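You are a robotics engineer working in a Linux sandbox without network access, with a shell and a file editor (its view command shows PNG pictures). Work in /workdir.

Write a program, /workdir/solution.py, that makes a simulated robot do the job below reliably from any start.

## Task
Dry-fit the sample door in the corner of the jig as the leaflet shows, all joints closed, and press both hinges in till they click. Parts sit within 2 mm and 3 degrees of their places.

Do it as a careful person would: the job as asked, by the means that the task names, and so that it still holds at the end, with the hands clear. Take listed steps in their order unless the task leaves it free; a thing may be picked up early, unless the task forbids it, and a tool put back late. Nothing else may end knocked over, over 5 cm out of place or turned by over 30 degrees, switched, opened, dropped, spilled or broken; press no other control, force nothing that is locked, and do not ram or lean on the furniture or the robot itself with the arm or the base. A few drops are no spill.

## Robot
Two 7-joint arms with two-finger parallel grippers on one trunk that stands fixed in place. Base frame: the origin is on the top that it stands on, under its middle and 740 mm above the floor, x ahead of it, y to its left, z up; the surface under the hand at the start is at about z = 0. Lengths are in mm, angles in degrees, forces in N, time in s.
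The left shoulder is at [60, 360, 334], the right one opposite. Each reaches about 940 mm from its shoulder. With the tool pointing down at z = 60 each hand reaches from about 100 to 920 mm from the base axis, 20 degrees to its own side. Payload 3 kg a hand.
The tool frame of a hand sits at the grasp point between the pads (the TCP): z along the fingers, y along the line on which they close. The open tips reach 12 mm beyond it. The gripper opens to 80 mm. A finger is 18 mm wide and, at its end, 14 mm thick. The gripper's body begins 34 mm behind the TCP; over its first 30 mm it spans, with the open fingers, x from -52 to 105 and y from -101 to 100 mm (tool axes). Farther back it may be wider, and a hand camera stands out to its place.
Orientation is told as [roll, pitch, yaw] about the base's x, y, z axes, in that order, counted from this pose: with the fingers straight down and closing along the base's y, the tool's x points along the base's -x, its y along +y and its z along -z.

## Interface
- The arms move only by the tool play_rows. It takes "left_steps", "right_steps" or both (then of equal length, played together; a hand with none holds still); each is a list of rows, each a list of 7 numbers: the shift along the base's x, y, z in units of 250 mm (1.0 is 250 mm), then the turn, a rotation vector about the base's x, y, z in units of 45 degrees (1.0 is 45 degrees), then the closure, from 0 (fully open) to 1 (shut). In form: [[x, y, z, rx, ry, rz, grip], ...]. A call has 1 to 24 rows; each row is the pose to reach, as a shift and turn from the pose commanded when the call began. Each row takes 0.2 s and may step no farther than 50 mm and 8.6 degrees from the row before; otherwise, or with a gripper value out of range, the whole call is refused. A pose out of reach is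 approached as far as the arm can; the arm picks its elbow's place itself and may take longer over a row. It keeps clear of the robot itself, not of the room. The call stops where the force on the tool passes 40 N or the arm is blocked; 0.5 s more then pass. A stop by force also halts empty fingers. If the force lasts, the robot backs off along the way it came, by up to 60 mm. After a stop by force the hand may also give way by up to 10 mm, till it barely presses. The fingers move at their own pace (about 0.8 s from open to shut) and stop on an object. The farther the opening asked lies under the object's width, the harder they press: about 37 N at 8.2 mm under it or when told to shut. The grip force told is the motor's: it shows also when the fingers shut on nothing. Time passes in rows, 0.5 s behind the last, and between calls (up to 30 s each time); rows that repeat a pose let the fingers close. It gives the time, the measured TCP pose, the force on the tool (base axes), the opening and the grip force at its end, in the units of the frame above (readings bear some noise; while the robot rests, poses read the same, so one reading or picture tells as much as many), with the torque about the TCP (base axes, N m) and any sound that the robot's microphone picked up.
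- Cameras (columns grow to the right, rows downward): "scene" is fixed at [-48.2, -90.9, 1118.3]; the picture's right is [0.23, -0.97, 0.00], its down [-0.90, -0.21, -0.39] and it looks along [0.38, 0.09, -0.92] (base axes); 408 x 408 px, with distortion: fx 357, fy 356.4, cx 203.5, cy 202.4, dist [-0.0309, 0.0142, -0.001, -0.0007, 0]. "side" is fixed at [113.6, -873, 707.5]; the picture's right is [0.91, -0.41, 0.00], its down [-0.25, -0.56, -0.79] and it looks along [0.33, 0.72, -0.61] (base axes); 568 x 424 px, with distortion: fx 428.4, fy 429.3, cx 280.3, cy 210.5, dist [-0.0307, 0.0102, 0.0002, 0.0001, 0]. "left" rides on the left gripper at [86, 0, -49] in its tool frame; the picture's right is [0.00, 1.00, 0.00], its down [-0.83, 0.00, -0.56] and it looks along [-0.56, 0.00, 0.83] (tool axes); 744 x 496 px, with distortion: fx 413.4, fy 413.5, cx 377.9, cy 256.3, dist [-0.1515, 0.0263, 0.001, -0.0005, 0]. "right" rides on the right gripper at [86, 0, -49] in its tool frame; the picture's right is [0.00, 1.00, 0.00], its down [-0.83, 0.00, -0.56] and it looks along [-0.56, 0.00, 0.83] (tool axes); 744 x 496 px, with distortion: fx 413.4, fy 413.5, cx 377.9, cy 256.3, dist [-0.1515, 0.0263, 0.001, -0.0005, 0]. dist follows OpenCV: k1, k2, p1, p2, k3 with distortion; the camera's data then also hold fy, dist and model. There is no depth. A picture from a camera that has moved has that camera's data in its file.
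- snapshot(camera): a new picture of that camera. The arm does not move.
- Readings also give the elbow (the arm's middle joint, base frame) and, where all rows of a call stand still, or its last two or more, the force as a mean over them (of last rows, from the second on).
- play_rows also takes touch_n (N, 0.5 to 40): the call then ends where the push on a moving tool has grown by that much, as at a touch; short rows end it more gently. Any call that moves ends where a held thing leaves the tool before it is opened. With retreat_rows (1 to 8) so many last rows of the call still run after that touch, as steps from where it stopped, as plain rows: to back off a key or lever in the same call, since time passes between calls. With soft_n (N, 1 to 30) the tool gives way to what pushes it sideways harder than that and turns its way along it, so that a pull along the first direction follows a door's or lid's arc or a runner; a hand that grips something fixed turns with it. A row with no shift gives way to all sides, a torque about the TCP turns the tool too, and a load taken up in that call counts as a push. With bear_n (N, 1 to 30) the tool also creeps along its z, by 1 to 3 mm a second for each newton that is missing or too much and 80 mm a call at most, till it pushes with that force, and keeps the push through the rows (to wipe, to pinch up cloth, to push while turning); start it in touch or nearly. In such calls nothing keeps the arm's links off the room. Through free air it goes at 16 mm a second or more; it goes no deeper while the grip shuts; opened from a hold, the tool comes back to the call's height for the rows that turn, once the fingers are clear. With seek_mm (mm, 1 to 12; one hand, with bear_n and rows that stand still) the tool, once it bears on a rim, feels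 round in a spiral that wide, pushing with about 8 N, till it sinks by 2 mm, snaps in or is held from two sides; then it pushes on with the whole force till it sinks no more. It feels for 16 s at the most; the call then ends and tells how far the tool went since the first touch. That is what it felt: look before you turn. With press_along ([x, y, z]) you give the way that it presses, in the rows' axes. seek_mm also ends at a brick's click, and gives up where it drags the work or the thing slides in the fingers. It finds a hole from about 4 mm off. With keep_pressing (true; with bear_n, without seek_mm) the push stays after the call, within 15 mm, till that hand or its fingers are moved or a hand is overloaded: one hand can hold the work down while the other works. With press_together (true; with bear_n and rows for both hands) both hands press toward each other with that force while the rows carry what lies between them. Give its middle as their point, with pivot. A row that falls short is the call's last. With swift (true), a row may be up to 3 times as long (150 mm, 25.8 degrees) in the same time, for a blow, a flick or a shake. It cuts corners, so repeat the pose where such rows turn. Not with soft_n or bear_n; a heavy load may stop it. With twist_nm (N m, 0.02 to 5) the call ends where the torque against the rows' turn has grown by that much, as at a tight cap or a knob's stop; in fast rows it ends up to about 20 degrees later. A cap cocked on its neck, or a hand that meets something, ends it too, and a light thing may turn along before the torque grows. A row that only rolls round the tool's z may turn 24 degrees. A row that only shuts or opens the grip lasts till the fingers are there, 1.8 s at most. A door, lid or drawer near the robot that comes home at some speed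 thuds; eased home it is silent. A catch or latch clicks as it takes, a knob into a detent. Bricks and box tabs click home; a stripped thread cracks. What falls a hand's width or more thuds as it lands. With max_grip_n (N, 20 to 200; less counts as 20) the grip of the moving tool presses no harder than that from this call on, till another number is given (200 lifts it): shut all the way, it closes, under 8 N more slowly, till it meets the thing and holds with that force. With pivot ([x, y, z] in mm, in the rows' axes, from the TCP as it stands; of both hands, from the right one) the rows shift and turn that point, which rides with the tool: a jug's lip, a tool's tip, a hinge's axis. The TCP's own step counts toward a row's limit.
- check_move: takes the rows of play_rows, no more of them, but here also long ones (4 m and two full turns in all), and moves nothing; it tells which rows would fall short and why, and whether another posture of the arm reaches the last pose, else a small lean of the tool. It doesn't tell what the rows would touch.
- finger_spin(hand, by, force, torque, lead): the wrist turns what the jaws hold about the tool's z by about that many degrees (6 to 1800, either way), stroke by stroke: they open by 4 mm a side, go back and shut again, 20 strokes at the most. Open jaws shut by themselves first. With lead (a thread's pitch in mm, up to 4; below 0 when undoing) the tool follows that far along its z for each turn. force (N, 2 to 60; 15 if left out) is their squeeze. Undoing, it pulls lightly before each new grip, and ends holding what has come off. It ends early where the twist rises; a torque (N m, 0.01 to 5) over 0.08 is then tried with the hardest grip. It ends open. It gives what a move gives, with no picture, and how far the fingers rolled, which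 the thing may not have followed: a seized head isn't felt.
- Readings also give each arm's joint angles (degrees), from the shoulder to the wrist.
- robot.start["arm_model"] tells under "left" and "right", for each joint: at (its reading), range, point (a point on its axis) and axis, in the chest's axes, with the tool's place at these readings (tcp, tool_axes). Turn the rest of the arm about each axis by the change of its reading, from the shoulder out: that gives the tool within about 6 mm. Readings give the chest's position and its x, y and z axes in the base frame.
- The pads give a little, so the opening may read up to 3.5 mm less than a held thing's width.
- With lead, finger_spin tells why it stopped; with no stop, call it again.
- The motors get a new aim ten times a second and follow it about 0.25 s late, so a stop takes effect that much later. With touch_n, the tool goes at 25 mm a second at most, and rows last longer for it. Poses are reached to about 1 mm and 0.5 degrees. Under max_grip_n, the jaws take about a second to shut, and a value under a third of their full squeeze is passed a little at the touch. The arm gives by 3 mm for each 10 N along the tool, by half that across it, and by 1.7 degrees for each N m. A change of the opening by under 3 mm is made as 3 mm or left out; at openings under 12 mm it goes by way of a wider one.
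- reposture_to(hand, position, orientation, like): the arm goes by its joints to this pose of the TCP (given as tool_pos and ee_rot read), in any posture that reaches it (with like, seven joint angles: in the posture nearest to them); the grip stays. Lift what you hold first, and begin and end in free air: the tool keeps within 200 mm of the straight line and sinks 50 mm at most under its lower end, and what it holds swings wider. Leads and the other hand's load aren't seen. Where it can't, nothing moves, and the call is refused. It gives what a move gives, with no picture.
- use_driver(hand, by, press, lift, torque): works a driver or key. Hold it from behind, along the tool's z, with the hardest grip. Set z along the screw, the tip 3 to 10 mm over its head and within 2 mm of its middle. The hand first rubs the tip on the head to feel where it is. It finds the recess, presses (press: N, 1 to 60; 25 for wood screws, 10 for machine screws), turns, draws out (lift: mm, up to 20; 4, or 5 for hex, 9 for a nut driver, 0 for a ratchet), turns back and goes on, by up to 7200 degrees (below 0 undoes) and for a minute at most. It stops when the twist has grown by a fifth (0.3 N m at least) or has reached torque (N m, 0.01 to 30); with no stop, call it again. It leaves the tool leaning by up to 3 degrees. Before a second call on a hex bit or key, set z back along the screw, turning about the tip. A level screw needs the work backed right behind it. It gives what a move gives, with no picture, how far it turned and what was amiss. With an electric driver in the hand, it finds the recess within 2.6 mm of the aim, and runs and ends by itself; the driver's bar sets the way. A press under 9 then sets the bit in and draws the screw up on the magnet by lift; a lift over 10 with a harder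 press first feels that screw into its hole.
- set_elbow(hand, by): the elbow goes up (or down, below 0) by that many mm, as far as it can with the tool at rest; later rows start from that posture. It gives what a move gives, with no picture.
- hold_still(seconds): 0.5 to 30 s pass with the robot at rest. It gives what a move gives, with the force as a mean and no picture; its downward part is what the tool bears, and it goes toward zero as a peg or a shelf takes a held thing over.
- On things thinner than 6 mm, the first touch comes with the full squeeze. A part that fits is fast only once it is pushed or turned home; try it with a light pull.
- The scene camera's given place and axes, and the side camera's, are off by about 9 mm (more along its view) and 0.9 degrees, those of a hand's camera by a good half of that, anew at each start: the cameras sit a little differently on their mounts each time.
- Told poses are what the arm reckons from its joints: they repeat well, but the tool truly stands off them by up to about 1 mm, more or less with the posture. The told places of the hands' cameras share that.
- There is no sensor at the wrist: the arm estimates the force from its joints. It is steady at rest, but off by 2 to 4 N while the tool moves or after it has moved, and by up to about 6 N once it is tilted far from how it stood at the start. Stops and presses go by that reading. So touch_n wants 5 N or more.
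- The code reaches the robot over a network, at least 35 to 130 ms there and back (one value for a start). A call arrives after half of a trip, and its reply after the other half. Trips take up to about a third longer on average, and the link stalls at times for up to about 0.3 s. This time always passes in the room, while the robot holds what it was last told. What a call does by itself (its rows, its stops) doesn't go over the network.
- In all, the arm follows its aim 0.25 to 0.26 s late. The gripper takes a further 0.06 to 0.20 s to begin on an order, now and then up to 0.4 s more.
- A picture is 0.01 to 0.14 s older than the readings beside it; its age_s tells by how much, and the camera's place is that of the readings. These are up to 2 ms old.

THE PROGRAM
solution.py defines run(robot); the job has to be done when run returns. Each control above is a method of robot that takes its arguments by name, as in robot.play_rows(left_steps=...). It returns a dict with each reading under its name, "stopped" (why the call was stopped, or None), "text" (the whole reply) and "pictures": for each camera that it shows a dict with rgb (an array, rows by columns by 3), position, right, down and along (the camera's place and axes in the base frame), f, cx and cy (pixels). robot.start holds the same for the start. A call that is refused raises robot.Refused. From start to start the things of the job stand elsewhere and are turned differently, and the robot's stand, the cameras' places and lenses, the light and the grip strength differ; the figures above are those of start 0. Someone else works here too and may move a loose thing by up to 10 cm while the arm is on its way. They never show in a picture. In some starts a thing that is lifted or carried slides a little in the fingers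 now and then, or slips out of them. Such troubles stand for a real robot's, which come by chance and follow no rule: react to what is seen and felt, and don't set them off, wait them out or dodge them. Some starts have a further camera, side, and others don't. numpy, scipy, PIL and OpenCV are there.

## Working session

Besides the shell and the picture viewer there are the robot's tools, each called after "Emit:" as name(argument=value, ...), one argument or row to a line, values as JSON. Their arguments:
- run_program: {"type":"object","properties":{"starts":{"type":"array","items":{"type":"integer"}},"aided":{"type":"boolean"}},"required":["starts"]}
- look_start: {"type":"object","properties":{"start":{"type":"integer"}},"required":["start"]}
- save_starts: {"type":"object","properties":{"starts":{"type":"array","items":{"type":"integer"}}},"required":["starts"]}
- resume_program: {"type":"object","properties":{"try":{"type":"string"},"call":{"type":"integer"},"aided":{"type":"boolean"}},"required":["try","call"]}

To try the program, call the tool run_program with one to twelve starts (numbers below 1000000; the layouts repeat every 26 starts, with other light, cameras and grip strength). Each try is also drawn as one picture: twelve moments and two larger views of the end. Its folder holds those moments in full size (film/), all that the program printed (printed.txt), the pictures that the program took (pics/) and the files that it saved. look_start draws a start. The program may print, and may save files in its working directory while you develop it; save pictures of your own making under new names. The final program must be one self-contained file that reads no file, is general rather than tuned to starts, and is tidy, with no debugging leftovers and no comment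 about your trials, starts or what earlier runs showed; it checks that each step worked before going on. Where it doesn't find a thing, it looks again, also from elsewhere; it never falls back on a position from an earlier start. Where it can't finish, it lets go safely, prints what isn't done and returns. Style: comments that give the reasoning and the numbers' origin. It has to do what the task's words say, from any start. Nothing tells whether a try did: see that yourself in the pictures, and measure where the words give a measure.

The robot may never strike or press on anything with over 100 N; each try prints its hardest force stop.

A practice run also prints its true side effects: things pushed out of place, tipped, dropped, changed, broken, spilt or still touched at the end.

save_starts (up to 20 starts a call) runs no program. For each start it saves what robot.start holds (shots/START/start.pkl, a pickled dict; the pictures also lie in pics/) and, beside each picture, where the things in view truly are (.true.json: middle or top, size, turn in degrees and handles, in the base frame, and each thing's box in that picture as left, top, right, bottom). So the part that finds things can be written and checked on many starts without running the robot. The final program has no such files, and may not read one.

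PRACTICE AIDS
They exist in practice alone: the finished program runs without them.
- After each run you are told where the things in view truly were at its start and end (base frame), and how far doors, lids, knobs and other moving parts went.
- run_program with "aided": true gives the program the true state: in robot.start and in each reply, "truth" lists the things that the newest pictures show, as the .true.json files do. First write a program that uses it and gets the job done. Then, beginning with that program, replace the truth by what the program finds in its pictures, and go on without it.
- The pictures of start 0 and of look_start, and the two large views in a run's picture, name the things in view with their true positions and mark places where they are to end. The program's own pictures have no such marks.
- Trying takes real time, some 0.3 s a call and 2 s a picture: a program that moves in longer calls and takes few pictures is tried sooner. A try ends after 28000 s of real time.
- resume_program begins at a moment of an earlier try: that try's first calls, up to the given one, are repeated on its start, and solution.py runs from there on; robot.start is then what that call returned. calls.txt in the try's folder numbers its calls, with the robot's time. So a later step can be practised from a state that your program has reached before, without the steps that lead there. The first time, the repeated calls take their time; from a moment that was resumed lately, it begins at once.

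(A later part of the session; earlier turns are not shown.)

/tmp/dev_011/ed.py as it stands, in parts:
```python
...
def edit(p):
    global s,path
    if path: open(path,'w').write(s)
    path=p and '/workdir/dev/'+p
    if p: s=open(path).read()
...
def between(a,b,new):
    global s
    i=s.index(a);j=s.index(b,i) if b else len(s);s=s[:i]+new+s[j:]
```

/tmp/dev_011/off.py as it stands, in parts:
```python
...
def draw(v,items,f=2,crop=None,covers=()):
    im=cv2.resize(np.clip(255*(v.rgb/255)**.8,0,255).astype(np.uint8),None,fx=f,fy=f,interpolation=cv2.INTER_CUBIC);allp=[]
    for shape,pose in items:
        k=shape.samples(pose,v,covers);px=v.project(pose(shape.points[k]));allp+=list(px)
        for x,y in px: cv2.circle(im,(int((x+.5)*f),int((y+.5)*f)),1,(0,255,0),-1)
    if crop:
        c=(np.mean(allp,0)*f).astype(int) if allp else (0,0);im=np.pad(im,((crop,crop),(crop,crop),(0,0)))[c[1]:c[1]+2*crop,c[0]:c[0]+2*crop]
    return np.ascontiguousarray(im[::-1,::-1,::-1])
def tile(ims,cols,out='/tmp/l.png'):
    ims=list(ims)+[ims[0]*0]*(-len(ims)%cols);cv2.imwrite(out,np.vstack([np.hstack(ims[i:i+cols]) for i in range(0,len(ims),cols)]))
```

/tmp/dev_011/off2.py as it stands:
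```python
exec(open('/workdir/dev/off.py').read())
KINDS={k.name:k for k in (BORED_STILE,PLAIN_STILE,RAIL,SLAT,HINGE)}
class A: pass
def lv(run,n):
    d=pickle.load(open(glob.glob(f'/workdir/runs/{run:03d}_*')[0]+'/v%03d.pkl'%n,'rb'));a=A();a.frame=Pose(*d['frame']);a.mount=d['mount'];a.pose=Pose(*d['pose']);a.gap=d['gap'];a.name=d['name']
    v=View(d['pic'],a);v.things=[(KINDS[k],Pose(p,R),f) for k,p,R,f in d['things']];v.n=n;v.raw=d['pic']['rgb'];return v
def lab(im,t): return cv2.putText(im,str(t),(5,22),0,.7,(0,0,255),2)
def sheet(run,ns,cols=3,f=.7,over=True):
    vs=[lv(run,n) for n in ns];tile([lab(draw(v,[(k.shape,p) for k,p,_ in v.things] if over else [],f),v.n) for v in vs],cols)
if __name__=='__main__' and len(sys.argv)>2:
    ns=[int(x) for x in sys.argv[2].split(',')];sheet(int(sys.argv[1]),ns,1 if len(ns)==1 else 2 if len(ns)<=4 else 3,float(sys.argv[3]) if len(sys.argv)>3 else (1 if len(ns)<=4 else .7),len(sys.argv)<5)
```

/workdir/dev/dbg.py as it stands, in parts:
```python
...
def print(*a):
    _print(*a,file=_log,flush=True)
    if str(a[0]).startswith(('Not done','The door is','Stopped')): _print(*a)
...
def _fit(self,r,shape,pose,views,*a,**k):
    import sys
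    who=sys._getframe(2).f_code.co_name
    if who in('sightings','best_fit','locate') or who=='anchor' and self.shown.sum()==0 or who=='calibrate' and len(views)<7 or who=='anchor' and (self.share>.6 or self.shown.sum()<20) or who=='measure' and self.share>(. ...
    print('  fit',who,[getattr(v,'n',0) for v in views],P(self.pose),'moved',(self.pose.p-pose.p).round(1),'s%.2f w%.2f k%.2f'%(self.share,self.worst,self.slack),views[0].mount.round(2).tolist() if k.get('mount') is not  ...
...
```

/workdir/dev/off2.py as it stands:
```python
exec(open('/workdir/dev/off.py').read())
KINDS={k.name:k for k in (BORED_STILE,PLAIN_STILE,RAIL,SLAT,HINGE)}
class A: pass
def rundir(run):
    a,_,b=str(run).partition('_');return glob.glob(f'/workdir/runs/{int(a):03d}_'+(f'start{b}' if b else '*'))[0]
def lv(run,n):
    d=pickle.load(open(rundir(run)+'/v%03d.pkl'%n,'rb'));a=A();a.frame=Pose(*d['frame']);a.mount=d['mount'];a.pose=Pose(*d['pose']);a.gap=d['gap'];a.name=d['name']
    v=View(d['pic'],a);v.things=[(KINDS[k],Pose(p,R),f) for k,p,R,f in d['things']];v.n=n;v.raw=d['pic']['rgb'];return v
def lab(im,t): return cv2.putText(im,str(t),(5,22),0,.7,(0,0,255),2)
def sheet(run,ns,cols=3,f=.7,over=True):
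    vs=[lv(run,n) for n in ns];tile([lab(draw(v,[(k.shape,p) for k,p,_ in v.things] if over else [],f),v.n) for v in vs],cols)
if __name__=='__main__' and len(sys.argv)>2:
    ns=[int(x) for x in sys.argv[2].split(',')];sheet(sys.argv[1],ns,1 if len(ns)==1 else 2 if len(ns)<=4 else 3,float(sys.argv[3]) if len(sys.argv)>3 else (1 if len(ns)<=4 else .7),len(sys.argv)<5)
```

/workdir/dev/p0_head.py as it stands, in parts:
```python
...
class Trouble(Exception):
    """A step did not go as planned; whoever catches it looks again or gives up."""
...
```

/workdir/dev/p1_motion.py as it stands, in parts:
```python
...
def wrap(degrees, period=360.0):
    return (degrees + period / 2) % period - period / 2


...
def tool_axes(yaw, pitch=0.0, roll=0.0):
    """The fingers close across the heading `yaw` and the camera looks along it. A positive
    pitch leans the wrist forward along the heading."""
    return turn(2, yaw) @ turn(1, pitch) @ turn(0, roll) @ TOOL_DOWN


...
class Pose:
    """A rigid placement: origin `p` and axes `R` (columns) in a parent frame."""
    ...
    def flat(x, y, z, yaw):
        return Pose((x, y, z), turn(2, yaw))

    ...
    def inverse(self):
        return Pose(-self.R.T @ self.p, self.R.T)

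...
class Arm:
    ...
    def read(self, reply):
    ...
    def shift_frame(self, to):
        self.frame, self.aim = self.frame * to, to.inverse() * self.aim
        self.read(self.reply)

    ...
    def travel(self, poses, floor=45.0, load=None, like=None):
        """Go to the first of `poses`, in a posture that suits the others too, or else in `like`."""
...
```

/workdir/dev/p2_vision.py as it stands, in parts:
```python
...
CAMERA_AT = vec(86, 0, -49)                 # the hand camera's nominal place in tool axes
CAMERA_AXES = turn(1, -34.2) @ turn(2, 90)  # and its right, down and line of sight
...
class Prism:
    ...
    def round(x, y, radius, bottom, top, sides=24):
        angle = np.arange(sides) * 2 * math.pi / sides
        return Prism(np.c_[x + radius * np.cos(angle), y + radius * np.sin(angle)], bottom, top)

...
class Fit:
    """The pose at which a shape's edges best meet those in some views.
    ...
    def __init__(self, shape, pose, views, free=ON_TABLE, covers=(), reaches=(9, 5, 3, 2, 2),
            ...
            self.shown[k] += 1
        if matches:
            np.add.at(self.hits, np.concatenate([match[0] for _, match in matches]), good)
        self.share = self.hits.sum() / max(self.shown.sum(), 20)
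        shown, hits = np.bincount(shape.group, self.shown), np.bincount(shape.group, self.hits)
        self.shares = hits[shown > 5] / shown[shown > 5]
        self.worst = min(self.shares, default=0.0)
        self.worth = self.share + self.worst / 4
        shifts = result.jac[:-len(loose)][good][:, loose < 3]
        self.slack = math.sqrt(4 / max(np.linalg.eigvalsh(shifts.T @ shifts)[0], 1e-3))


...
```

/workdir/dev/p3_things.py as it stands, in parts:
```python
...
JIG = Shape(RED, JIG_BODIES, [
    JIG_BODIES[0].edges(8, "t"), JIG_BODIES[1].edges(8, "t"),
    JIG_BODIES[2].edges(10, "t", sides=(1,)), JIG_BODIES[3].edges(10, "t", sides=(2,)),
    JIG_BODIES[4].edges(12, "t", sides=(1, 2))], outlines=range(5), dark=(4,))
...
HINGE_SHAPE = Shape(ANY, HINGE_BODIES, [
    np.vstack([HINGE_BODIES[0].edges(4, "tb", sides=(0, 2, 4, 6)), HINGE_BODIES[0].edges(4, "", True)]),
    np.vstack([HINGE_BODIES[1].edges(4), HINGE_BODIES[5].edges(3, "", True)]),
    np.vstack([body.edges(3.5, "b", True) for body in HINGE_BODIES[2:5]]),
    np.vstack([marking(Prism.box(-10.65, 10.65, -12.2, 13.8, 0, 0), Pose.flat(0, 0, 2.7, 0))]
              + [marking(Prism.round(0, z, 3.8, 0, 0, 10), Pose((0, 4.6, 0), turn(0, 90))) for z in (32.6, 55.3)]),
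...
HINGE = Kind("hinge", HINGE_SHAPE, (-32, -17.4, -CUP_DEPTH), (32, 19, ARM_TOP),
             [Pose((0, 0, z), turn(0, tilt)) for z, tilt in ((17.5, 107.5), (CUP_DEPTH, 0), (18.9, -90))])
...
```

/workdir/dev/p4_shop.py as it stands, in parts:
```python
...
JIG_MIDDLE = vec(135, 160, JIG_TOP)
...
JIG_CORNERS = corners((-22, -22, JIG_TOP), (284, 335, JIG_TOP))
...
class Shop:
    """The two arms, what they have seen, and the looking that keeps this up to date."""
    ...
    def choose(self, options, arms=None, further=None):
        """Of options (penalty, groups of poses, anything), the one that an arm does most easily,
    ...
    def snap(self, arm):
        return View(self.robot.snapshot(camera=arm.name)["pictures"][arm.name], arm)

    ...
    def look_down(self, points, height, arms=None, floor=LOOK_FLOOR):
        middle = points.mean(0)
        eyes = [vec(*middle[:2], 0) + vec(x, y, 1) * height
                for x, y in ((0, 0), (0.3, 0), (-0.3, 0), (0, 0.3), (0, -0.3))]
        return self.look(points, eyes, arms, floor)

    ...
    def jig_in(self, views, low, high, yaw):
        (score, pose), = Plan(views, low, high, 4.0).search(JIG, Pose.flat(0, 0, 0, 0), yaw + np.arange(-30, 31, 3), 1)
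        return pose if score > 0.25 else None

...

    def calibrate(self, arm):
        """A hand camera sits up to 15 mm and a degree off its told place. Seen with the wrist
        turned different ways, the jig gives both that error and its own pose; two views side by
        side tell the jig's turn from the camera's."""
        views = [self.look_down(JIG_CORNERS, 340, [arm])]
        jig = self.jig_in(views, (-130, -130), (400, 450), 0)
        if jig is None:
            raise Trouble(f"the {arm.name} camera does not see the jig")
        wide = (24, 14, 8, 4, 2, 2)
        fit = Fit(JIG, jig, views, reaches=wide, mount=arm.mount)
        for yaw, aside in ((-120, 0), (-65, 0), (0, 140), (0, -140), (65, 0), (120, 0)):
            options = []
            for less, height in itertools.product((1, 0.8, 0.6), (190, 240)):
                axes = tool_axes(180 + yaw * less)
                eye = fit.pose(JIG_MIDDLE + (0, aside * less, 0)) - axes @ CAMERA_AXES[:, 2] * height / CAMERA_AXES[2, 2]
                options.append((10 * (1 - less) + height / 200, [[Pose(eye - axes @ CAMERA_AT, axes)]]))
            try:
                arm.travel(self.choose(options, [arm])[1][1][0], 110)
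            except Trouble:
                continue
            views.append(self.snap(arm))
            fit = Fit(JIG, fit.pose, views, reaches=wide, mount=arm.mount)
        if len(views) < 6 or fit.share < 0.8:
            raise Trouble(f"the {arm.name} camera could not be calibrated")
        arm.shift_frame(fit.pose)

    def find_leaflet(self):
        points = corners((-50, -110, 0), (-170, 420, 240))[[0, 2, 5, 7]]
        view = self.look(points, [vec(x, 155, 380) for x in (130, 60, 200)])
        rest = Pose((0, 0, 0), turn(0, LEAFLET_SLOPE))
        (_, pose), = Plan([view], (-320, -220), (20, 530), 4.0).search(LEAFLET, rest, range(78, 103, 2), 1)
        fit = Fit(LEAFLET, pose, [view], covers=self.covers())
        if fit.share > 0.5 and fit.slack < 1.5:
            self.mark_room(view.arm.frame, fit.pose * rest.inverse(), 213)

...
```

```bash
cd /workdir; cat > /tmp/cal3.py <<'E'
import sys
args=sys.argv[1:];sys.argv=sys.argv[:1]
exec(open('/workdir/dev/off2.py').read())
wide=(24,14,8,4,2,2)
for run in args:
    out=[]
    try: allv=[lv(run,n) for n in range(1,15)]
    except Exception: continue
    if [v.arm.name for v in allv]!=['left']*7+['right']*7 or np.abs(allv[13].arm.frame.p-allv[0].arm.frame.p).max()>0: continue
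    sh=Shop.__new__(Shop);jigs=[]
    for var in 'CD':
        res=[]
        for a,vs in enumerate((allv[:7],allv[7:])):
            m=np.zeros(6)
            for v in vs: v.mount=m
            if len(jigs)<2: jigs.append(sh.jig_in(vs[:1],(-130,-130),(400,450),0))
            pose=Fit(JIG,jigs[a],vs[:1],reaches=wide,mount=m).pose
            if var=='C':
                pose=Fit(JIG,pose,vs[3:5],reaches=wide,mount=m).pose
                o=[vs[i] for i in (3,4,2,1,5,6)]
                for k in range(3,7):
                    f=Fit(JIG,pose,o[:k],(20,20,0,0,0,0),reaches=wide,mount=m);pose=f.pose
            else:
                for k in range(2,8):
                    f=Fit(JIG,pose,vs[1:k],reaches=wide,mount=m);pose=f.pose
                pose=Fit(JIG,pose,vs[3:5],reaches=wide,mount=m).pose
                f=Fit(JIG,pose,vs[1:],(20,20,0,0,0,0),reaches=wide,mount=m)
            res.append(f)
        d=res[0].pose.inverse()*res[1].pose
        fy=allv[0].arm.frame.yaw
        out.append('s%.2f %.2f d %4.1f %4.1f y %5.2f %5.2f'%(res[0].share,res[1].share,*(d(JIG_MIDDLE)-JIG_MIDDLE)[:2],wrap(res[0].pose.yaw+fy-180),wrap(res[1].pose.yaw+fy-180)))
    print(run,' | '.join(out),flush=True)
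E
R=$(ls runs | grep -E '^(016|020|022|030|032)_' | sed 's/^0//; s/_start/_/'); A=$(echo $R | tr ' ' '\n' | awk 'NR%2'); B=$(echo $R | tr ' ' '\n' | awk 'NR%2==0'); (OMP_NUM_THREADS=1 python3 /tmp/cal3.py $A > /tmp/c3a.txt &  OMP_NUM_THREADS=1 python3 /tmp/cal3.py $B > /tmp/c3b.txt; wait); sort /tmp/c3a.txt /tmp/c3b.txt
```

```text
16_52 s0.97 1.00 d -0.5  0.4 y -0.11 -0.01 | s0.97 1.00 d -0.5  0.4 y -0.12 -0.01
16_53 s1.00 0.97 d  0.4  0.1 y  0.08  0.00 | s1.00 0.97 d  0.4  0.1 y  0.08  0.00
16_54 s0.98 0.92 d  0.7  0.9 y  0.14 -0.04 | s0.98 0.92 d  0.7  0.9 y  0.14 -0.04
16_55 s0.93 0.94 d -0.0 -0.0 y -0.02 -0.05 | s0.93 0.94 d -0.0 -0.0 y -0.02 -0.05
16_56 s1.00 0.97 d  0.2 -0.4 y -0.02  0.06 | s1.00 0.97 d  0.2 -0.4 y  0.06  0.03
16_57 s0.98 0.90 d  0.6 -0.6 y -0.03 -0.10 | s0.98 0.90 d  0.6 -0.6 y -0.03 -0.10
16_58 s0.98 0.94 d  0.4  0.3 y  0.09  0.11 | s0.98 0.94 d  0.4  0.3 y  0.13  0.11
16_59 s0.99 0.96 d -0.6  0.5 y  0.02  0.01 | s0.99 0.96 d -0.6  0.5 y  0.02  0.01
16_60 s0.99 0.96 d -0.0 -0.1 y -0.01 -0.02 | s0.99 0.96 d -0.0 -0.1 y -0.01 -0.01
16_61 s0.97 0.98 d  0.1 -0.5 y  0.01  0.07 | s0.97 0.98 d  0.1 -0.5 y  0.01  0.08
16_62 s0.34 0.95 d -125.6 -0.5 y  0.18 -0.01 | s0.30 0.95 d -116.6  6.9 y  0.18 -0.01
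16_63 s1.00 0.98 d  0.4  0.3 y -0.02 -0.06 | s1.00 0.98 d  0.4  0.3 y -0.02 -0.06
20_66 s0.91 0.82 d -0.4 -0.5 y -0.26  0.01 | s0.91 0.82 d -0.4 -0.5 y -0.25  0.01
20_70 s1.00 0.95 d  0.1 -0.0 y -0.06 -0.03 | s1.00 0.95 d  0.1 -0.0 y -0.06 -0.03
20_81 s0.29 0.98 d 58.9  1.1 y  0.11  0.02 | s0.29 0.98 d 58.9  1.1 y  0.11  0.02
20_86 s1.00 0.98 d -0.6  1.2 y  0.29 -0.02 | s1.00 0.98 d -0.6  1.2 y  0.29 -0.02
22_108 s0.99 0.96 d -0.1 -0.0 y  0.11 -0.05 | s0.99 0.96 d -0.1 -0.0 y  0.11 -0.05
22_112 s0.98 0.83 d  0.5 -0.8 y  0.04  0.18 | s0.98 0.83 d  0.5 -0.8 y  0.04  0.18
22_114 s0.88 0.85 d -0.1  0.7 y  0.28 -0.02 | s0.88 0.85 d -0.1  0.7 y  0.28 -0.03
22_115 s1.00 0.97 d  0.6  0.1 y -0.07 -0.02 | s1.00 0.97 d  0.6  0.1 y -0.06 -0.02
22_116 s0.99 0.92 d -0.2  1.0 y  0.02 -0.08 | s0.99 0.92 d -0.2  1.0 y  0.02 -0.08
22_117 s0.97 0.97 d -1.0  0.2 y  0.23  0.02 | s0.97 0.97 d -1.0  0.2 y  0.23  0.02
22_119 s0.95 0.87 d  0.2 -0.1 y  0.05  0.19 | s0.95 0.87 d  0.2 -0.1 y  0.05  0.19
22_120 s0.97 0.96 d -0.4 -0.0 y -0.03  0.02 | s0.97 0.96 d -0.4 -0.0 y -0.03  0.02
22_121 s0.25 0.96 d -72.4  4.9 y -0.05 -0.01 | s0.24 0.96 d -46.7 -6.7 y -0.07 -0.01
22_123 s1.00 0.99 d -0.3 -0.6 y -0.10  0.01 | s1.00 0.99 d -0.3 -0.6 y -0.10  0.01
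22_126 s0.95 0.96 d -0.3  0.2 y  0.30  0.03 | s0.95 0.96 d -0.3  0.2 y  0.30  0.03
30_128 s1.00 0.99 d  0.2 -0.1 y  0.05 -0.05 | s1.00 0.99 d  0.2 -0.1 y  0.05 -0.05
30_129 s0.22 0.95 d -85.3  1.4 y -0.03 -0.07 | s0.22 0.95 d -81.7  3.5 y -0.03 -0.07
30_130 s1.00 0.95 d -0.7  0.6 y  0.32  0.07 | s0.99 0.95 d -0.7  0.6 y  0.32  0.07
30_131 s0.99 0.96 d -0.5  0.1 y -0.05 -0.00 | s1.00 0.96 d -0.5  0.1 y -0.05 -0.00
30_132 s0.99 0.96 d -1.0 -0.4 y -0.11 -0.01 | s0.99 0.96 d -1.0 -0.4 y -0.10 -0.01
30_133 s1.00 0.96 d  0.3  0.2 y  0.15  0.02 | s1.00 0.96 d  0.3  0.2 y  0.20  0.02
30_134 s0.98 0.96 d  0.8 -0.0 y  0.01  0.06 | s0.98 0.96 d  0.8 -0.0 y  0.02  0.04
30_135 s1.00 0.99 d  0.7 -0.5 y -0.08  0.03 | s1.00 0.99 d  0.7 -0.5 y -0.08  0.03
30_136 s1.00 0.96 d -0.4  0.8 y  0.29 -0.08 | s1.00 0.96 d -0.4  0.8 y  0.29 -0.07
30_137 s0.99 0.86 d  0.5 -0.1 y  0.11  0.04 | s0.99 0.86 d  0.5 -0.1 y  0.14  0.04
30_138 s0.94 0.90 d -0.4  0.1 y  0.10  0.05 | s0.94 0.90 d -0.4  0.1 y  0.10  0.05
32_140 s0.99 0.94 d  0.3 -0.5 y  0.04  0.11 | s0.99 0.94 d  0.3 -0.5 y  0.04  0.05
32_141 s0.96 0.94 d -0.7  0.0 y -0.10 -0.13 | s0.96 0.94 d -0.7  0.0 y -0.10 -0.13
32_142 s0.99 0.92 d -0.3 -0.3 y -0.00 -0.02 | s0.99 0.92 d -0.3 -0.3 y -0.02 -0.02
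32_143 s0.98 0.95 d -0.9  0.0 y  0.10  0.03 | s0.98 0.95 d -0.9  0.0 y  0.07  0.04
32_144 s0.99 0.96 d  0.1  0.5 y  0.04  0.00 | s0.99 0.96 d  0.1  0.5 y  0.04  0.00
32_145 s0.87 0.97 d  0.3  0.0 y  0.35 -0.04 | s0.87 0.97 d  0.3  0.0 y  0.35 -0.04
32_146 s0.99 0.94 d  0.1  0.5 y  0.06  0.04 | s0.99 0.94 d  0.1  0.5 y  0.06  0.04
32_147 s0.99 0.96 d -0.6 -0.5 y  0.08  0.00 | s0.99 0.96 d -0.6 -0.5 y  0.08  0.01
32_148 s0.36 0.98 d 95.6 -3.7 y  0.14 -0.01 | s0.36 0.98 d 95.6 -3.7 y  0.13 -0.02
32_149 s0.99 0.94 d -1.9 -0.6 y  0.07  0.00 | s0.99 0.94 d -1.9 -0.6 y  0.08 -0.02
32_151 s1.00 0.98 d -0.4  0.5 y  0.12  0.04 | s1.00 0.98 d -0.4  0.5 y  0.12  0.04
```

```bash
cd /workdir; python3 - <<'E'
s=open('/tmp/cal3.py').read()
s=s.replace("pose=Fit(JIG,pose,vs[3:5],reaches=wide,mount=m).pose","pose=Fit(JIG,pose,vs[3:5],(0,0,0,0,0,10),reaches=wide,mount=m).pose")
open('/tmp/cal3.py','w').write(s)
s=open('dev/p2_vision.py').read()
print(s[s.index('        shifts = result.jac'):][:300])
E
sed -i 's/        self.slack = math.sqrt(4 \/ max(np.linalg.eigvalsh(shifts.T @ shifts)\[0\], 1e-3))/        self.slack = math.sqrt(4 \/ max(min(np.linalg.eigvalsh(shifts.T @ shifts), default=0), 1e-3))/' dev/p2_vision.py
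R=$(ls runs | grep -E '^(016|020|022|030|032)_' | sed 's/^0//; s/_start/_/'); A=$(echo $R | tr ' ' '\n' | awk 'NR%2'); B=$(echo $R | tr ' ' '\n' | awk 'NR%2==0'); (OMP_NUM_THREADS=1 python3 /tmp/cal3.py $A > /tmp/c3a.txt &  OMP_NUM_THREADS=1 python3 /tmp/cal3.py $B > /tmp/c3b.txt; wait); sort /tmp/c3a.txt /tmp/c3b.txt
```

```text
        shifts = result.jac[:-len(loose)][good][:, loose < 3]
        self.slack = math.sqrt(4 / max(np.linalg.eigvalsh(shifts.T @ shifts)[0], 1e-3))


def around(pose, by):
    return [pose.shifted(shift) for shift in ((0, 0, 0), (by, 0, 0), (-by, 0, 0), (0, by, 0), (0, -by, 0))]


def best_fit(sha
16_52 s0.97 1.00 d -0.5  0.4 y -0.11 -0.01 | s0.97 1.00 d -0.5  0.4 y -0.12 -0.01
16_53 s1.00 0.97 d  0.4  0.1 y  0.08  0.00 | s1.00 0.97 d  0.4  0.1 y  0.09  0.00
16_54 s0.98 0.92 d  0.7  0.9 y  0.14 -0.04 | s0.98 0.92 d  0.7  0.9 y  0.13 -0.04
16_55 s0.93 0.94 d -0.0 -0.0 y -0.02 -0.05 | s0.93 0.94 d -0.0 -0.0 y -0.02 -0.05
16_56 s1.00 0.97 d  0.2 -0.4 y -0.01  0.06 | s1.00 0.97 d  0.2 -0.4 y  0.06  0.03
16_57 s0.98 0.90 d  0.6 -0.6 y -0.03 -0.10 | s0.98 0.90 d  0.6 -0.6 y -0.03 -0.10
16_58 s0.98 0.94 d  0.4  0.3 y  0.10  0.11 | s0.98 0.94 d  0.4  0.3 y  0.14  0.11
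16_59 s0.99 0.96 d -0.6  0.5 y  0.02  0.01 | s0.99 0.96 d -0.6  0.5 y  0.02  0.01
16_60 s0.99 0.96 d -0.0 -0.1 y -0.00 -0.02 | s0.99 0.96 d -0.0 -0.1 y -0.01 -0.01
16_61 s0.98 0.98 d  0.1 -0.5 y  0.02  0.07 | s0.97 0.98 d  0.1 -0.5 y  0.01  0.08
16_62 s0.99 0.95 d  1.0 -0.5 y  0.15 -0.03 | s0.99 0.95 d  1.0 -0.5 y  0.15 -0.01
16_63 s1.00 0.98 d  0.4  0.3 y -0.02 -0.06 | s1.00 0.98 d  0.4  0.3 y -0.02 -0.08
20_66 s0.91 0.82 d -0.4 -0.5 y -0.26  0.01 | s0.91 0.82 d -0.4 -0.5 y -0.25  0.01
20_70 s1.00 0.95 d  0.1 -0.0 y -0.06 -0.03 | s1.00 0.95 d  0.1 -0.0 y -0.06 -0.03
20_81 s0.94 0.98 d -0.6  0.2 y  0.09  0.02 | s0.94 0.98 d -0.6  0.2 y  0.08  0.02
20_86 s1.00 0.98 d -0.6  1.2 y  0.29 -0.02 | s1.00 0.98 d -0.6  1.2 y  0.28 -0.02
22_108 s0.99 0.96 d -0.1 -0.0 y  0.10 -0.05 | s0.99 0.96 d -0.1 -0.0 y  0.11 -0.05
22_112 s0.98 0.83 d  0.5 -0.8 y  0.04  0.18 | s0.98 0.83 d  0.5 -0.8 y  0.05  0.18
22_114 s0.88 0.85 d -0.1  0.7 y  0.28 -0.03 | s0.89 0.85 d -0.2  0.7 y  0.28 -0.02
22_115 s1.00 0.97 d  0.6  0.1 y -0.07 -0.02 | s1.00 0.97 d  0.6  0.1 y -0.06 -0.02
22_116 s0.99 0.92 d -0.2  1.0 y  0.02 -0.08 | s0.99 0.92 d -0.2  1.0 y  0.02 -0.08
22_117 s0.97 0.97 d -1.0  0.2 y  0.23  0.02 | s0.97 0.97 d -1.0  0.2 y  0.23  0.03
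22_119 s0.95 0.87 d  0.2 -0.1 y  0.05  0.18 | s0.95 0.87 d  0.2 -0.1 y  0.06  0.19
22_120 s0.97 0.96 d -0.4 -0.0 y -0.03  0.02 | s0.97 0.96 d -0.4 -0.0 y -0.02  0.02
22_121 s1.00 0.96 d -0.2 -0.3 y -0.09 -0.01 | s1.00 0.96 d -0.2 -0.3 y -0.11 -0.01
22_123 s1.00 0.99 d -0.3 -0.6 y -0.10  0.01 | s1.00 0.99 d -0.3 -0.6 y -0.09  0.01
22_126 s0.95 0.96 d -0.3  0.2 y  0.30  0.03 | s0.95 0.96 d -0.3  0.2 y  0.28  0.03
30_128 s1.00 0.99 d  0.2 -0.1 y  0.05 -0.05 | s1.00 0.99 d  0.2 -0.1 y  0.06 -0.05
30_129 s0.98 0.95 d -0.4  0.6 y -0.07 -0.07 | s0.98 0.95 d -0.4  0.6 y -0.07 -0.07
30_130 s1.00 0.95 d -0.7  0.6 y  0.32  0.07 | s1.00 0.95 d -0.7  0.6 y  0.32  0.07
30_131 s0.99 0.96 d -0.5  0.1 y -0.05 -0.01 | s0.99 0.96 d -0.5  0.1 y -0.05 -0.00
30_132 s0.99 0.96 d -1.0 -0.4 y -0.11 -0.01 | s0.99 0.96 d -1.0 -0.4 y -0.10 -0.01
30_133 s1.00 0.96 d  0.3  0.2 y  0.16  0.02 | s1.00 0.96 d  0.3  0.2 y  0.20  0.02
30_134 s0.98 0.96 d  0.8 -0.0 y  0.00  0.06 | s0.98 0.96 d  0.8 -0.0 y  0.03  0.04
30_135 s1.00 0.99 d  0.7 -0.5 y -0.08  0.03 | s1.00 0.99 d  0.7 -0.5 y -0.08  0.03
30_136 s1.00 0.96 d -0.4  0.8 y  0.29 -0.08 | s1.00 0.96 d -0.4  0.8 y  0.29 -0.07
30_137 s0.99 0.86 d  0.5 -0.1 y  0.11  0.04 | s0.99 0.86 d  0.5 -0.1 y  0.14  0.04
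30_138 s0.94 0.90 d -0.4  0.1 y  0.10  0.05 | s0.94 0.90 d -0.4  0.1 y  0.10  0.05
32_140 s0.99 0.94 d  0.3 -0.5 y  0.04  0.11 | s0.99 0.94 d  0.3 -0.5 y  0.04  0.05
32_141 s0.96 0.93 d -0.7  0.0 y -0.10 -0.14 | s0.96 0.93 d -0.7  0.0 y -0.10 -0.14
32_142 s0.99 0.92 d -0.3 -0.3 y -0.01 -0.03 | s0.99 0.92 d -0.3 -0.3 y -0.02 -0.03
32_143 s0.98 0.95 d -0.9  0.0 y  0.10  0.03 | s0.98 0.95 d -0.9  0.0 y  0.07  0.04
32_144 s0.99 0.96 d  0.1  0.5 y  0.04  0.00 | s0.99 0.96 d  0.1  0.5 y  0.03 -0.00
32_145 s0.87 0.97 d  0.3  0.0 y  0.35 -0.03 | s0.87 0.97 d  0.3  0.0 y  0.35 -0.03
32_146 s0.99 0.94 d  0.1  0.5 y  0.06  0.04 | s0.99 0.94 d  0.1  0.5 y  0.06  0.04
32_147 s0.99 0.96 d -0.6 -0.5 y  0.07  0.00 | s0.99 0.96 d -0.6 -0.5 y  0.06  0.01
32_148 s0.91 0.98 d  0.3 -0.1 y  0.11 -0.01 | s0.91 0.98 d  0.3 -0.1 y  0.10 -0.02
32_149 s0.99 0.94 d -1.9 -0.6 y  0.07 -0.00 | s0.99 0.94 d -1.9 -0.6 y  0.08 -0.03
32_151 s1.00 0.98 d -0.4  0.5 y  0.12  0.03 | s1.00 0.98 d -0.4  0.5 y  0.12  0.04
```

```bash
cd /workdir; mkdir -p dev/old32; cp dev/p*.py dev/old32/; cat dev/ed.py; python3 - <<'E'
exec(open('/workdir/dev/ed.py').read())
edit('p4_shop.py')
between("    def calibrate(self, arm):","    def find_leaflet(self):",'''    def close_view(self, arm, jig, yaw, aside):
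        """A picture of the jig with the hand turned by `yaw`, aimed `aside` mm off the middle, or as
        near to that as the arm gets."""
        options = []
        for less, height in itertools.product((1, 0.8, 0.6), (190, 240)):
            axes = tool_axes(180 + yaw * less)
            eye = jig(JIG_MIDDLE + (0, aside * less, 0)) - axes @ CAMERA_AXES[:, 2] * height / CAMERA_AXES[2, 2]
            options.append((10 * (1 - less) + height / 200, [[Pose(eye - axes @ CAMERA_AT, axes)]]))
        _, (_, (poses,)) = self.choose(options, [arm])
        arm.travel(poses, 110)
        return self.snap(arm)

    def calibrate(self, arm):
        """A hand camera sits up to 15 mm and a degree off its told place. Two views side by side tell
        the jig's turn from the camera's; more with the hand turned different ways then tell the
        jig's place from the camera's."""
        overview = self.look_down(JIG_CORNERS, 340, [arm])
        jig = self.jig_in([overview], (-130, -130), (400, 450), 0)
        if jig is None:
            raise Trouble(f"the {arm.name} camera does not see the jig")
        both = dict(reaches=(24, 14, 8, 4, 2, 2), mount=arm.mount)
        fit = Fit(JIG, jig, [overview], **both)
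        views = [self.close_view(arm, fit.pose, 0, aside) for aside in (140, -140)]
        fit = Fit(JIG, fit.pose, views, (0, 0, 0, 0, 0, 10), **both)
        for yaw in (-65, -120, 65, 120):
            try:
                views.append(self.close_view(arm, fit.pose, yaw, 0))
            except Trouble:
                continue
            fit = Fit(JIG, fit.pose, views, (20, 20, 0, 0, 0, 0), **both)
        if len(views) < 5 or fit.share < 0.7:
            raise Trouble(f"the {arm.name} camera could not be calibrated")
        arm.shift_frame(fit.pose)

''')
edit(None)
E
grep -n "def find_leaflet" -B3 -A3 dev/p4_shop.py; sed -i "s/who=='calibrate' and len(views)<7/who=='calibrate' and len(views)<6/" dev/dbg.py; sed -n 80,140p runs/032_start141/log.txt | cut -c1-200
```

```text
path=None
def edit(p):
    global s,path
    if path: open(path,'w').write(s)
    path=p and '/workdir/dev/'+p
    if p: s=open(path).read()
def rep(a,b):
    global s
    assert s.count(a)==1,(a,s.count(a));s=s.replace(a,b)
def between(a,b,new):
    global s
    i=s.index(a);j=s.index(b,i) if b else len(s);s=s[:i]+new+s[j:]
187-            raise Trouble(f"the {arm.name} camera could not be calibrated")
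188-        arm.shift_frame(fit.pose)
189-
190:    def find_leaflet(self):
191-        points = corners((-50, -110, 0), (-170, 420, 240))[[0, 2, 5, 7]]
192-        view = self.look(points, [vec(x, 155, 380) for x in (130, 60, 200)])
193-        rest = Pose((0, 0, 0), turn(0, LEAFLET_SLOPE))
t671 plain stile offset [-2.37, -346.22, -12.0] yaw -89.36  t0.0
 > lay
  glide cost inf
t712 plain stile offset [29.22, 12.73, 0.0] yaw -0.34  t0.0
 > slide [0. 0.]
t736 plain stile offset [-0.2, 0.67, 0.0] yaw 0.10  t0.0
t738 REVIEW (-0.5 -0.0 0.1) (0.0 0.4 0.0) (0.0 0.0 0.0) (0.0 0.0 0.0) (0.0 0.0 0.0) (0.0 0.0 0.0) (-0.0 0.8 -0.1) (-0.3 0.5 0.0)
  best measure [78] [-44.  653.8  17.5] y83.5 t107.5 moved [0.6 6.9 0. ] s0.34 w0.31 k0.33
t743 hinge [-45.9 650.7  -2.4] y83.3 t108.6
 > stage
  best measure [79] [-43.9 657.   -2.4] y85.3 t108.6 moved [2.  6.3 0. ] s0.27 w0.21 k0.56
  fit measure [79] [-43.9 659.6  -6.2] y91.1 t111.2 moved [ 0.   2.6 -3.8] s0.47 w0.38 k2.91 
  move r t758 aim [-47.7 630.7  14.8] d [-0.1 -0.4  0. ] F [0.1 1.5 1.9] gap 38.8 J [9, 29, -7, 136, 40, 16, 55] stopped in row 5 (right hand): the force on the tool changed by as much as  
  TROUBLE the fingers met something on their way down
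  best measure [80] [-42.4 654.1  -6.2] y87.2 t111.2 moved [ 1.4 -5.5  0. ] s0.48 w0.35 k0.37
  fit measure [80] [-43.6 654.   -6.7] y84.1 t115.4 moved [-1.1 -0.1 -0.6] s0.46 w0.31 k1.78 
t765 hinge [-42.4 654.1  -6.2] y87.2 t111.2
t769 REVIEW (-0.3 0.5 -0.1) (-0.0 0.0 -0.1) (0.0 0.0 0.0) (0.0 0.0 0.0) (0.0 0.0 0.0) (0.0 0.0 0.0) (-0.0 0.6 -0.1) (0.3 -0.1 -0.2)
  best measure [82] [-41.3 656.5  -6.2] y88.1 t111.2 moved [1.2 2.4 0. ] s0.43 w0.36 k0.38
  fit measure [82] [-42.8 657.4  11.9] y84.2 t110.3 moved [-1.5  0.8 18.1] s0.59 w0.50 k2.33 
t772 hinge [-42.8 657.4  11.9] y84.2 t110.3
 > stage
  best measure [83] [-45.2 657.3  11.9] y83.3 t110.3 moved [-2.5 -0.   0. ] s0.51 w0.36 k0.28
  fit measure [83] [-44.5 656.8  16.7] y83.7 t107.4 moved [ 0.7 -0.5  4.8] s0.45 w0.32 k1.45 
  move r t786 aim [  6.3 651.   15.5] d [-0.3  0.5  0. ] F [1.  1.2 3. ] gap 69.2 J [11, 33, -8, 126, -17, 54, -19] stopped in row 5 (right hand): the force on the tool changed by as much as  
  TROUBLE the fingers met something on their way down
  best measure [84] [-46.  653.6  11.9] y85.4 t110.3 moved [-0.8 -3.7  0. ] s0.49 w0.40 k0.29
  fit measure [84] [-52.  652.8   0.7] y85.8 t107.7 moved [ -6.   -0.8 -11.2] s0.59 w0.45 k3.19 
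t790 hinge [-52.  652.8   0.7] y85.8 t107.7
t793 REVIEW (-0.2 -0.1 0.1) (-0.0 -0.1 0.1) (0.0 0.0 0.0) (0.0 0.0 0.0) (0.0 0.0 0.0) (0.0 0.0 0.0) (0.0 0.1 0.0) (0.1 0.1 0.1)
  best measure [86] [-49.7 654.3   0.7] y86.2 t107.7 moved [2.3 1.6 0. ] s0.30 w0.11 k0.57
  fit measure [86] [-46.5 656.5  -7.7] y84.7 t103.4 moved [ 3.2  2.2 -8.4] s0.38 w0.29 k2.51 
 > search
t811 hinge [-43.3 654.3  17.5] y85.4 t107.5
 > stage
  gap0 r t821 aim [-49.9 626.3  17. ] d [ 0.4  0.1 -0.6] F [0.7 2.4 0.2] gap 11.8 J [16, 30, -14, 133, -32, 24, -51]  
  move r t823 aim [-49.7 626.5 109.4] d [0. 0. 0.] F [0.4 2.2 1.8] gap 0.0 J [15, 16, -12, 136, -30, 35, -57] stopped in row 8 (right hand): the held thing left the tool; the commanded  
   TEXT stopped in row 8 (right hand): the held thing left the tool; the commanded pose is now the measured one | right joints allow a turn about the tool's z of: [240.0, -160.0] / stopped in row 8 (r
  TROUBLE the right hand was stopped near [-50. 627. 109.]: stopped in row 8 (right hand): the held thing left the tool; the commanded pose is now the measured one
  best measure [90] [-49.6 652.4 110. ] y89.4 t107.6 moved [-6.1 -2.3  0. ] s0.05 w0.00 k1.49
  fit measure [90] [-49.8 649.7 110.4] y87.1 t107.5 moved [-0.2 -2.7  0.4] s0.09 w0.00 k63.25 
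 > search
  best measure [92] [ 93.6 583.7  17.5] y-8.3 t107.5 moved [ 6.1 -1.5  0. ] s0.32 w0.29 k0.37
  fit measure [92] [ 98.7 580.6  34.7] y-8.7 t103.2 moved [ 5.1 -3.1 17.2] s0.46 w0.44 k2.31 
  best measure [91, 92] [ 88.  584.7  17.5] y-8.0 t107.5 moved [ 0.5 -0.5  0. ] s0.24 w0.16 k0.48
  fit measure [91, 92] [ 89.6 585.3  10.2] y-7.6 t109.5 moved [ 1.6  0.6 -7.3] s0.29 w0.22 k1.58 
  best measure [97] [ 62.6 465.5  17.5] y176.5 t107.5 moved [-1.  -2.3  0. ] s0.17 w0.03 k0.52
  fit measure [97] [ 54.9 466.   -1.3] y175.0 t96.4 moved [ -7.7   0.5 -18.8] s0.26 w0.14 k9.15 
  best measure [96, 97] [ 63.7 467.7  17.5] y172.0 t107.5 moved [ 0.2 -0.   0. ] s0.29 w0.11 k0.62
  fit measure [96, 97] [ 66.9 467.8  19.5] y176.3 t106.9 moved [3.2 0.1 2. ] s0.29 w0.10 k1.38 
  best measure [99] [ 90.7 580.   17.5] y-8.7 t107.5 moved [-5.8 -3.   0. ] s0.29 w0.10 k0.36
  fit measure [99] [ 89.9 572.2  38.6] y-8.4 t117.8 moved [-0.8 -7.9 21.1] s0.49 w0.39 k3.32 
t911 hinge [ 89.9 572.2  38.6] y-8.4 t117.8
t919 REVIEW (-0.5 0.4 0.0) (-0.0 0.2 -0.0) (0.0 0.0 0.0) (0.0 0.0 0.0) (0.0 0.0 0.0) (0.0 0.0 0.0) (-0.0 0.7 -0.0) (-0.2 0.3 -0.0)
  best measure [101] [ 93.  574.3  38.6] y-3.9 t117.8 moved [3.2 2.2 0. ] s0.12 w0.07 k0.50
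  fit measure [101] [ 91.3 572.2  49. ] y-8.8 t104.7 moved [-1.7 -2.1 10.4] s0.29 w0.22 k5.49 
 > search
  TROUBLE no arm reaches there
  best measure [108] [ 76.9 462.3  17.5] y175.2 t107.5 moved [ 4.9 -0.3  0. ] s0.30 w0.29 k0.36
  fit measure [108] [ 76.5 463.4  19. ] y172.2 t110.0 moved [-0.4  1.1  1.5] s0.41 w0.23 k3.77 
  best measure [107, 108] [ 76.8 462.2  17.5] y175.0 t107.5 moved [ 4.7 -0.3  0. ] s0.28 w0.22 k0.35
```

```bash
cd /workdir; grep -n "found" runs/032_start141/log.txt | head -12; python3 dev/off2.py 32_141 78,79,80,82,84,87 1 x; cp /tmp/l.png /tmp/l1.png;  python3 dev/off2.py 32_141 87,88,89,92 1 x
```

```text
4: found bored stile [ 193.3 -108.6   19. ] y-176.2 t0.0
5: found plain stile [ 225.7 -193.3   19. ] y0.7 t0.0
6: found rail [ -90.9 -172.2   19. ] y165.1 t0.0
7: found rail [ 237.3 -282.2   19. ] y174.5 t0.0
8: found slat [ 81.2 525.5  18. ] y80.7 t0.0
9: found slat [150.3 513.2  18. ] y81.9 t0.0
10: found slat [219.9 504.5  18. ] y80.7 t0.0
11: found slat [288.8 492.   18. ] y81.8 t0.0
12: found hinge [-150.6  459.6   17.5] y140.0 t107.5
13: found hinge [-44.6 646.9  17.5] y83.6 t107.5
```

View /tmp/l1.png

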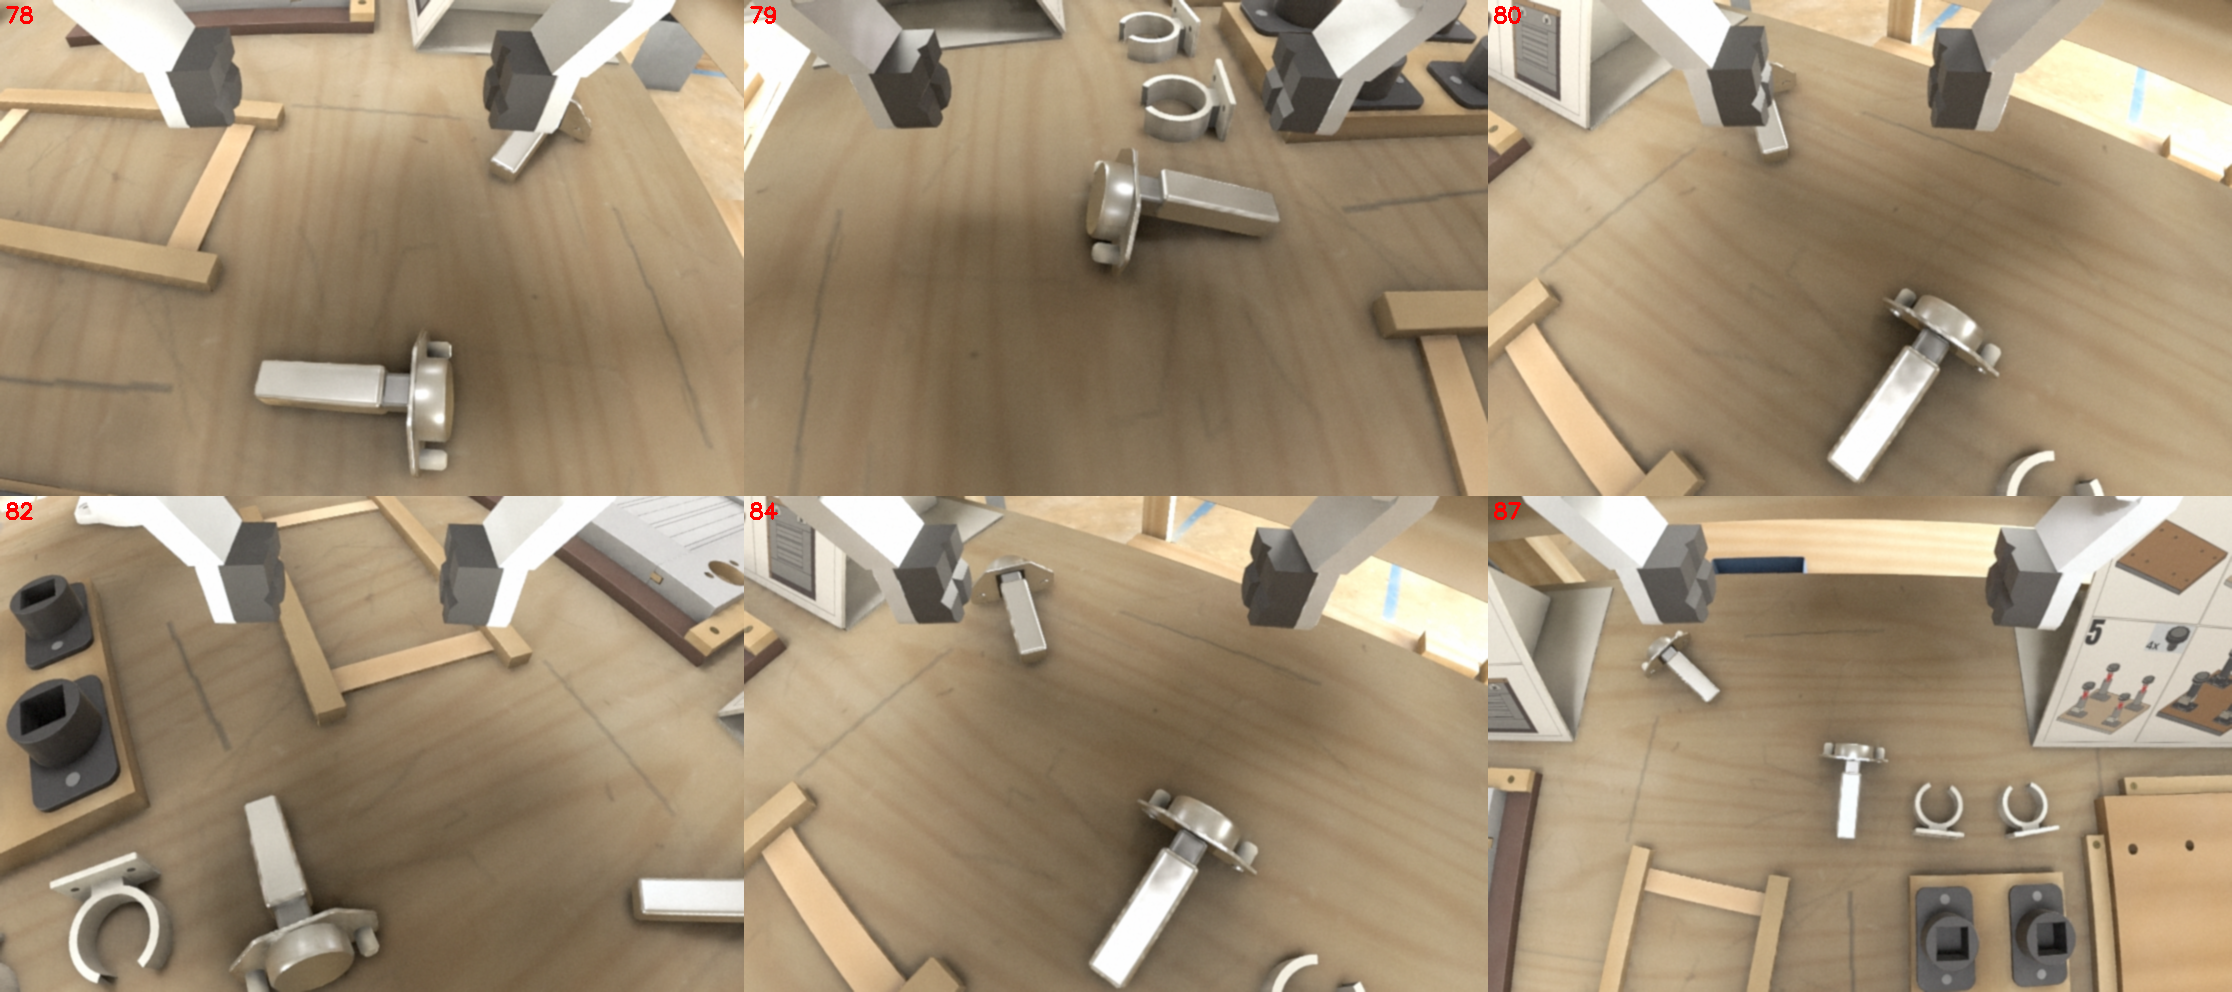

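```bash
cd /workdir; cat > /tmp/h1.py <<'E'
import sys
sys.argv=sys.argv[:1]
exec(open('/workdir/dev/off2.py').read())
ims=[]
for n in (78,79,80,82,84,86):
    v=lv('32_141',n)
    base=Pose.flat(-44,652,0,85)*HINGE.rests[0]
    fs=[Fit(HINGE_SHAPE,Pose.flat(-44+dx,652+dy,0,85+dyaw)*HINGE.rests[0],[v]) for dx in (-6,0,6) for dy in (-6,0,6) for dyaw in (-6,0,6)]
    f=max(fs,key=lambda f:f.worth);print(n,f.pose.p.round(1),round(f.pose.yaw,1),'%.2f'%f.share,f.shares.round(2),v.arm.name,v.mount.round(1))
    ims.append(draw(v,[(HINGE_SHAPE,f.pose)],3,350))
tile(ims,3)
E
python3 /tmp/h1.py; head -3 runs/032_start141/log.txt; ls runs/032_start141 | grep -v pkl
```

```text
78 [-43.5 657.1  17.5] 83.1 0.82 [0.78 0.91 0.78] right [-1.3  5.8  0.1  0.2  0.1 -0.7]
79 [-44.  657.5  17.5] 83.6 0.72 [0.71 0.79 0.67] right [-1.3  5.8  0.1  0.2  0.1 -0.7]
80 [-44.4 657.1  17.5] 83.4 0.72 [0.93 0.7  0.57 0.63] right [-1.3  5.8  0.1  0.2  0.1 -0.7]
82 [-43.1 657.2  17.5] 83.6 0.77 [0.67 0.77 0.93] right [-1.3  5.8  0.1  0.2  0.1 -0.7]
84 [-43.  654.   17.5] 85.5 0.71 [0.8  0.72 0.6  0.74] right [-1.3  5.8  0.1  0.2  0.1 -0.7]
86 [-43.1 654.3  17.5] 85.4 0.78 [0.55 0.94 0.88] right [-1.3  5.8  0.1  0.2  0.1 -0.7]
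  fit calibrate [1, 2, 3, 4, 5, 6, 7] [-3.3 -6.6  0. ] y-0.1 t0.0 moved [-0.2  0.1  0. ] s0.97 w0.93 k0.15 [3.56, -3.46, 1.74, -0.07, -0.16, -0.0]
  fit calibrate [8, 9, 10, 11, 12, 13, 14] [-4.1 -6.4  0. ] y-0.2 t0.0 moved [-0.1 -0.   0. ] s0.94 w0.86 k0.13 [-1.28, 5.85, 0.11, 0.16, 0.08, -0.72]
  fit find_leaflet [15] [-58.3 158.2   0. ] y90.1 t63.0 moved [1.7 2.2 0. ] s0.54 w0.20 k0.92 
calls.txt
film
film.png
log.txt
pics
printed.txt
solution.py
```

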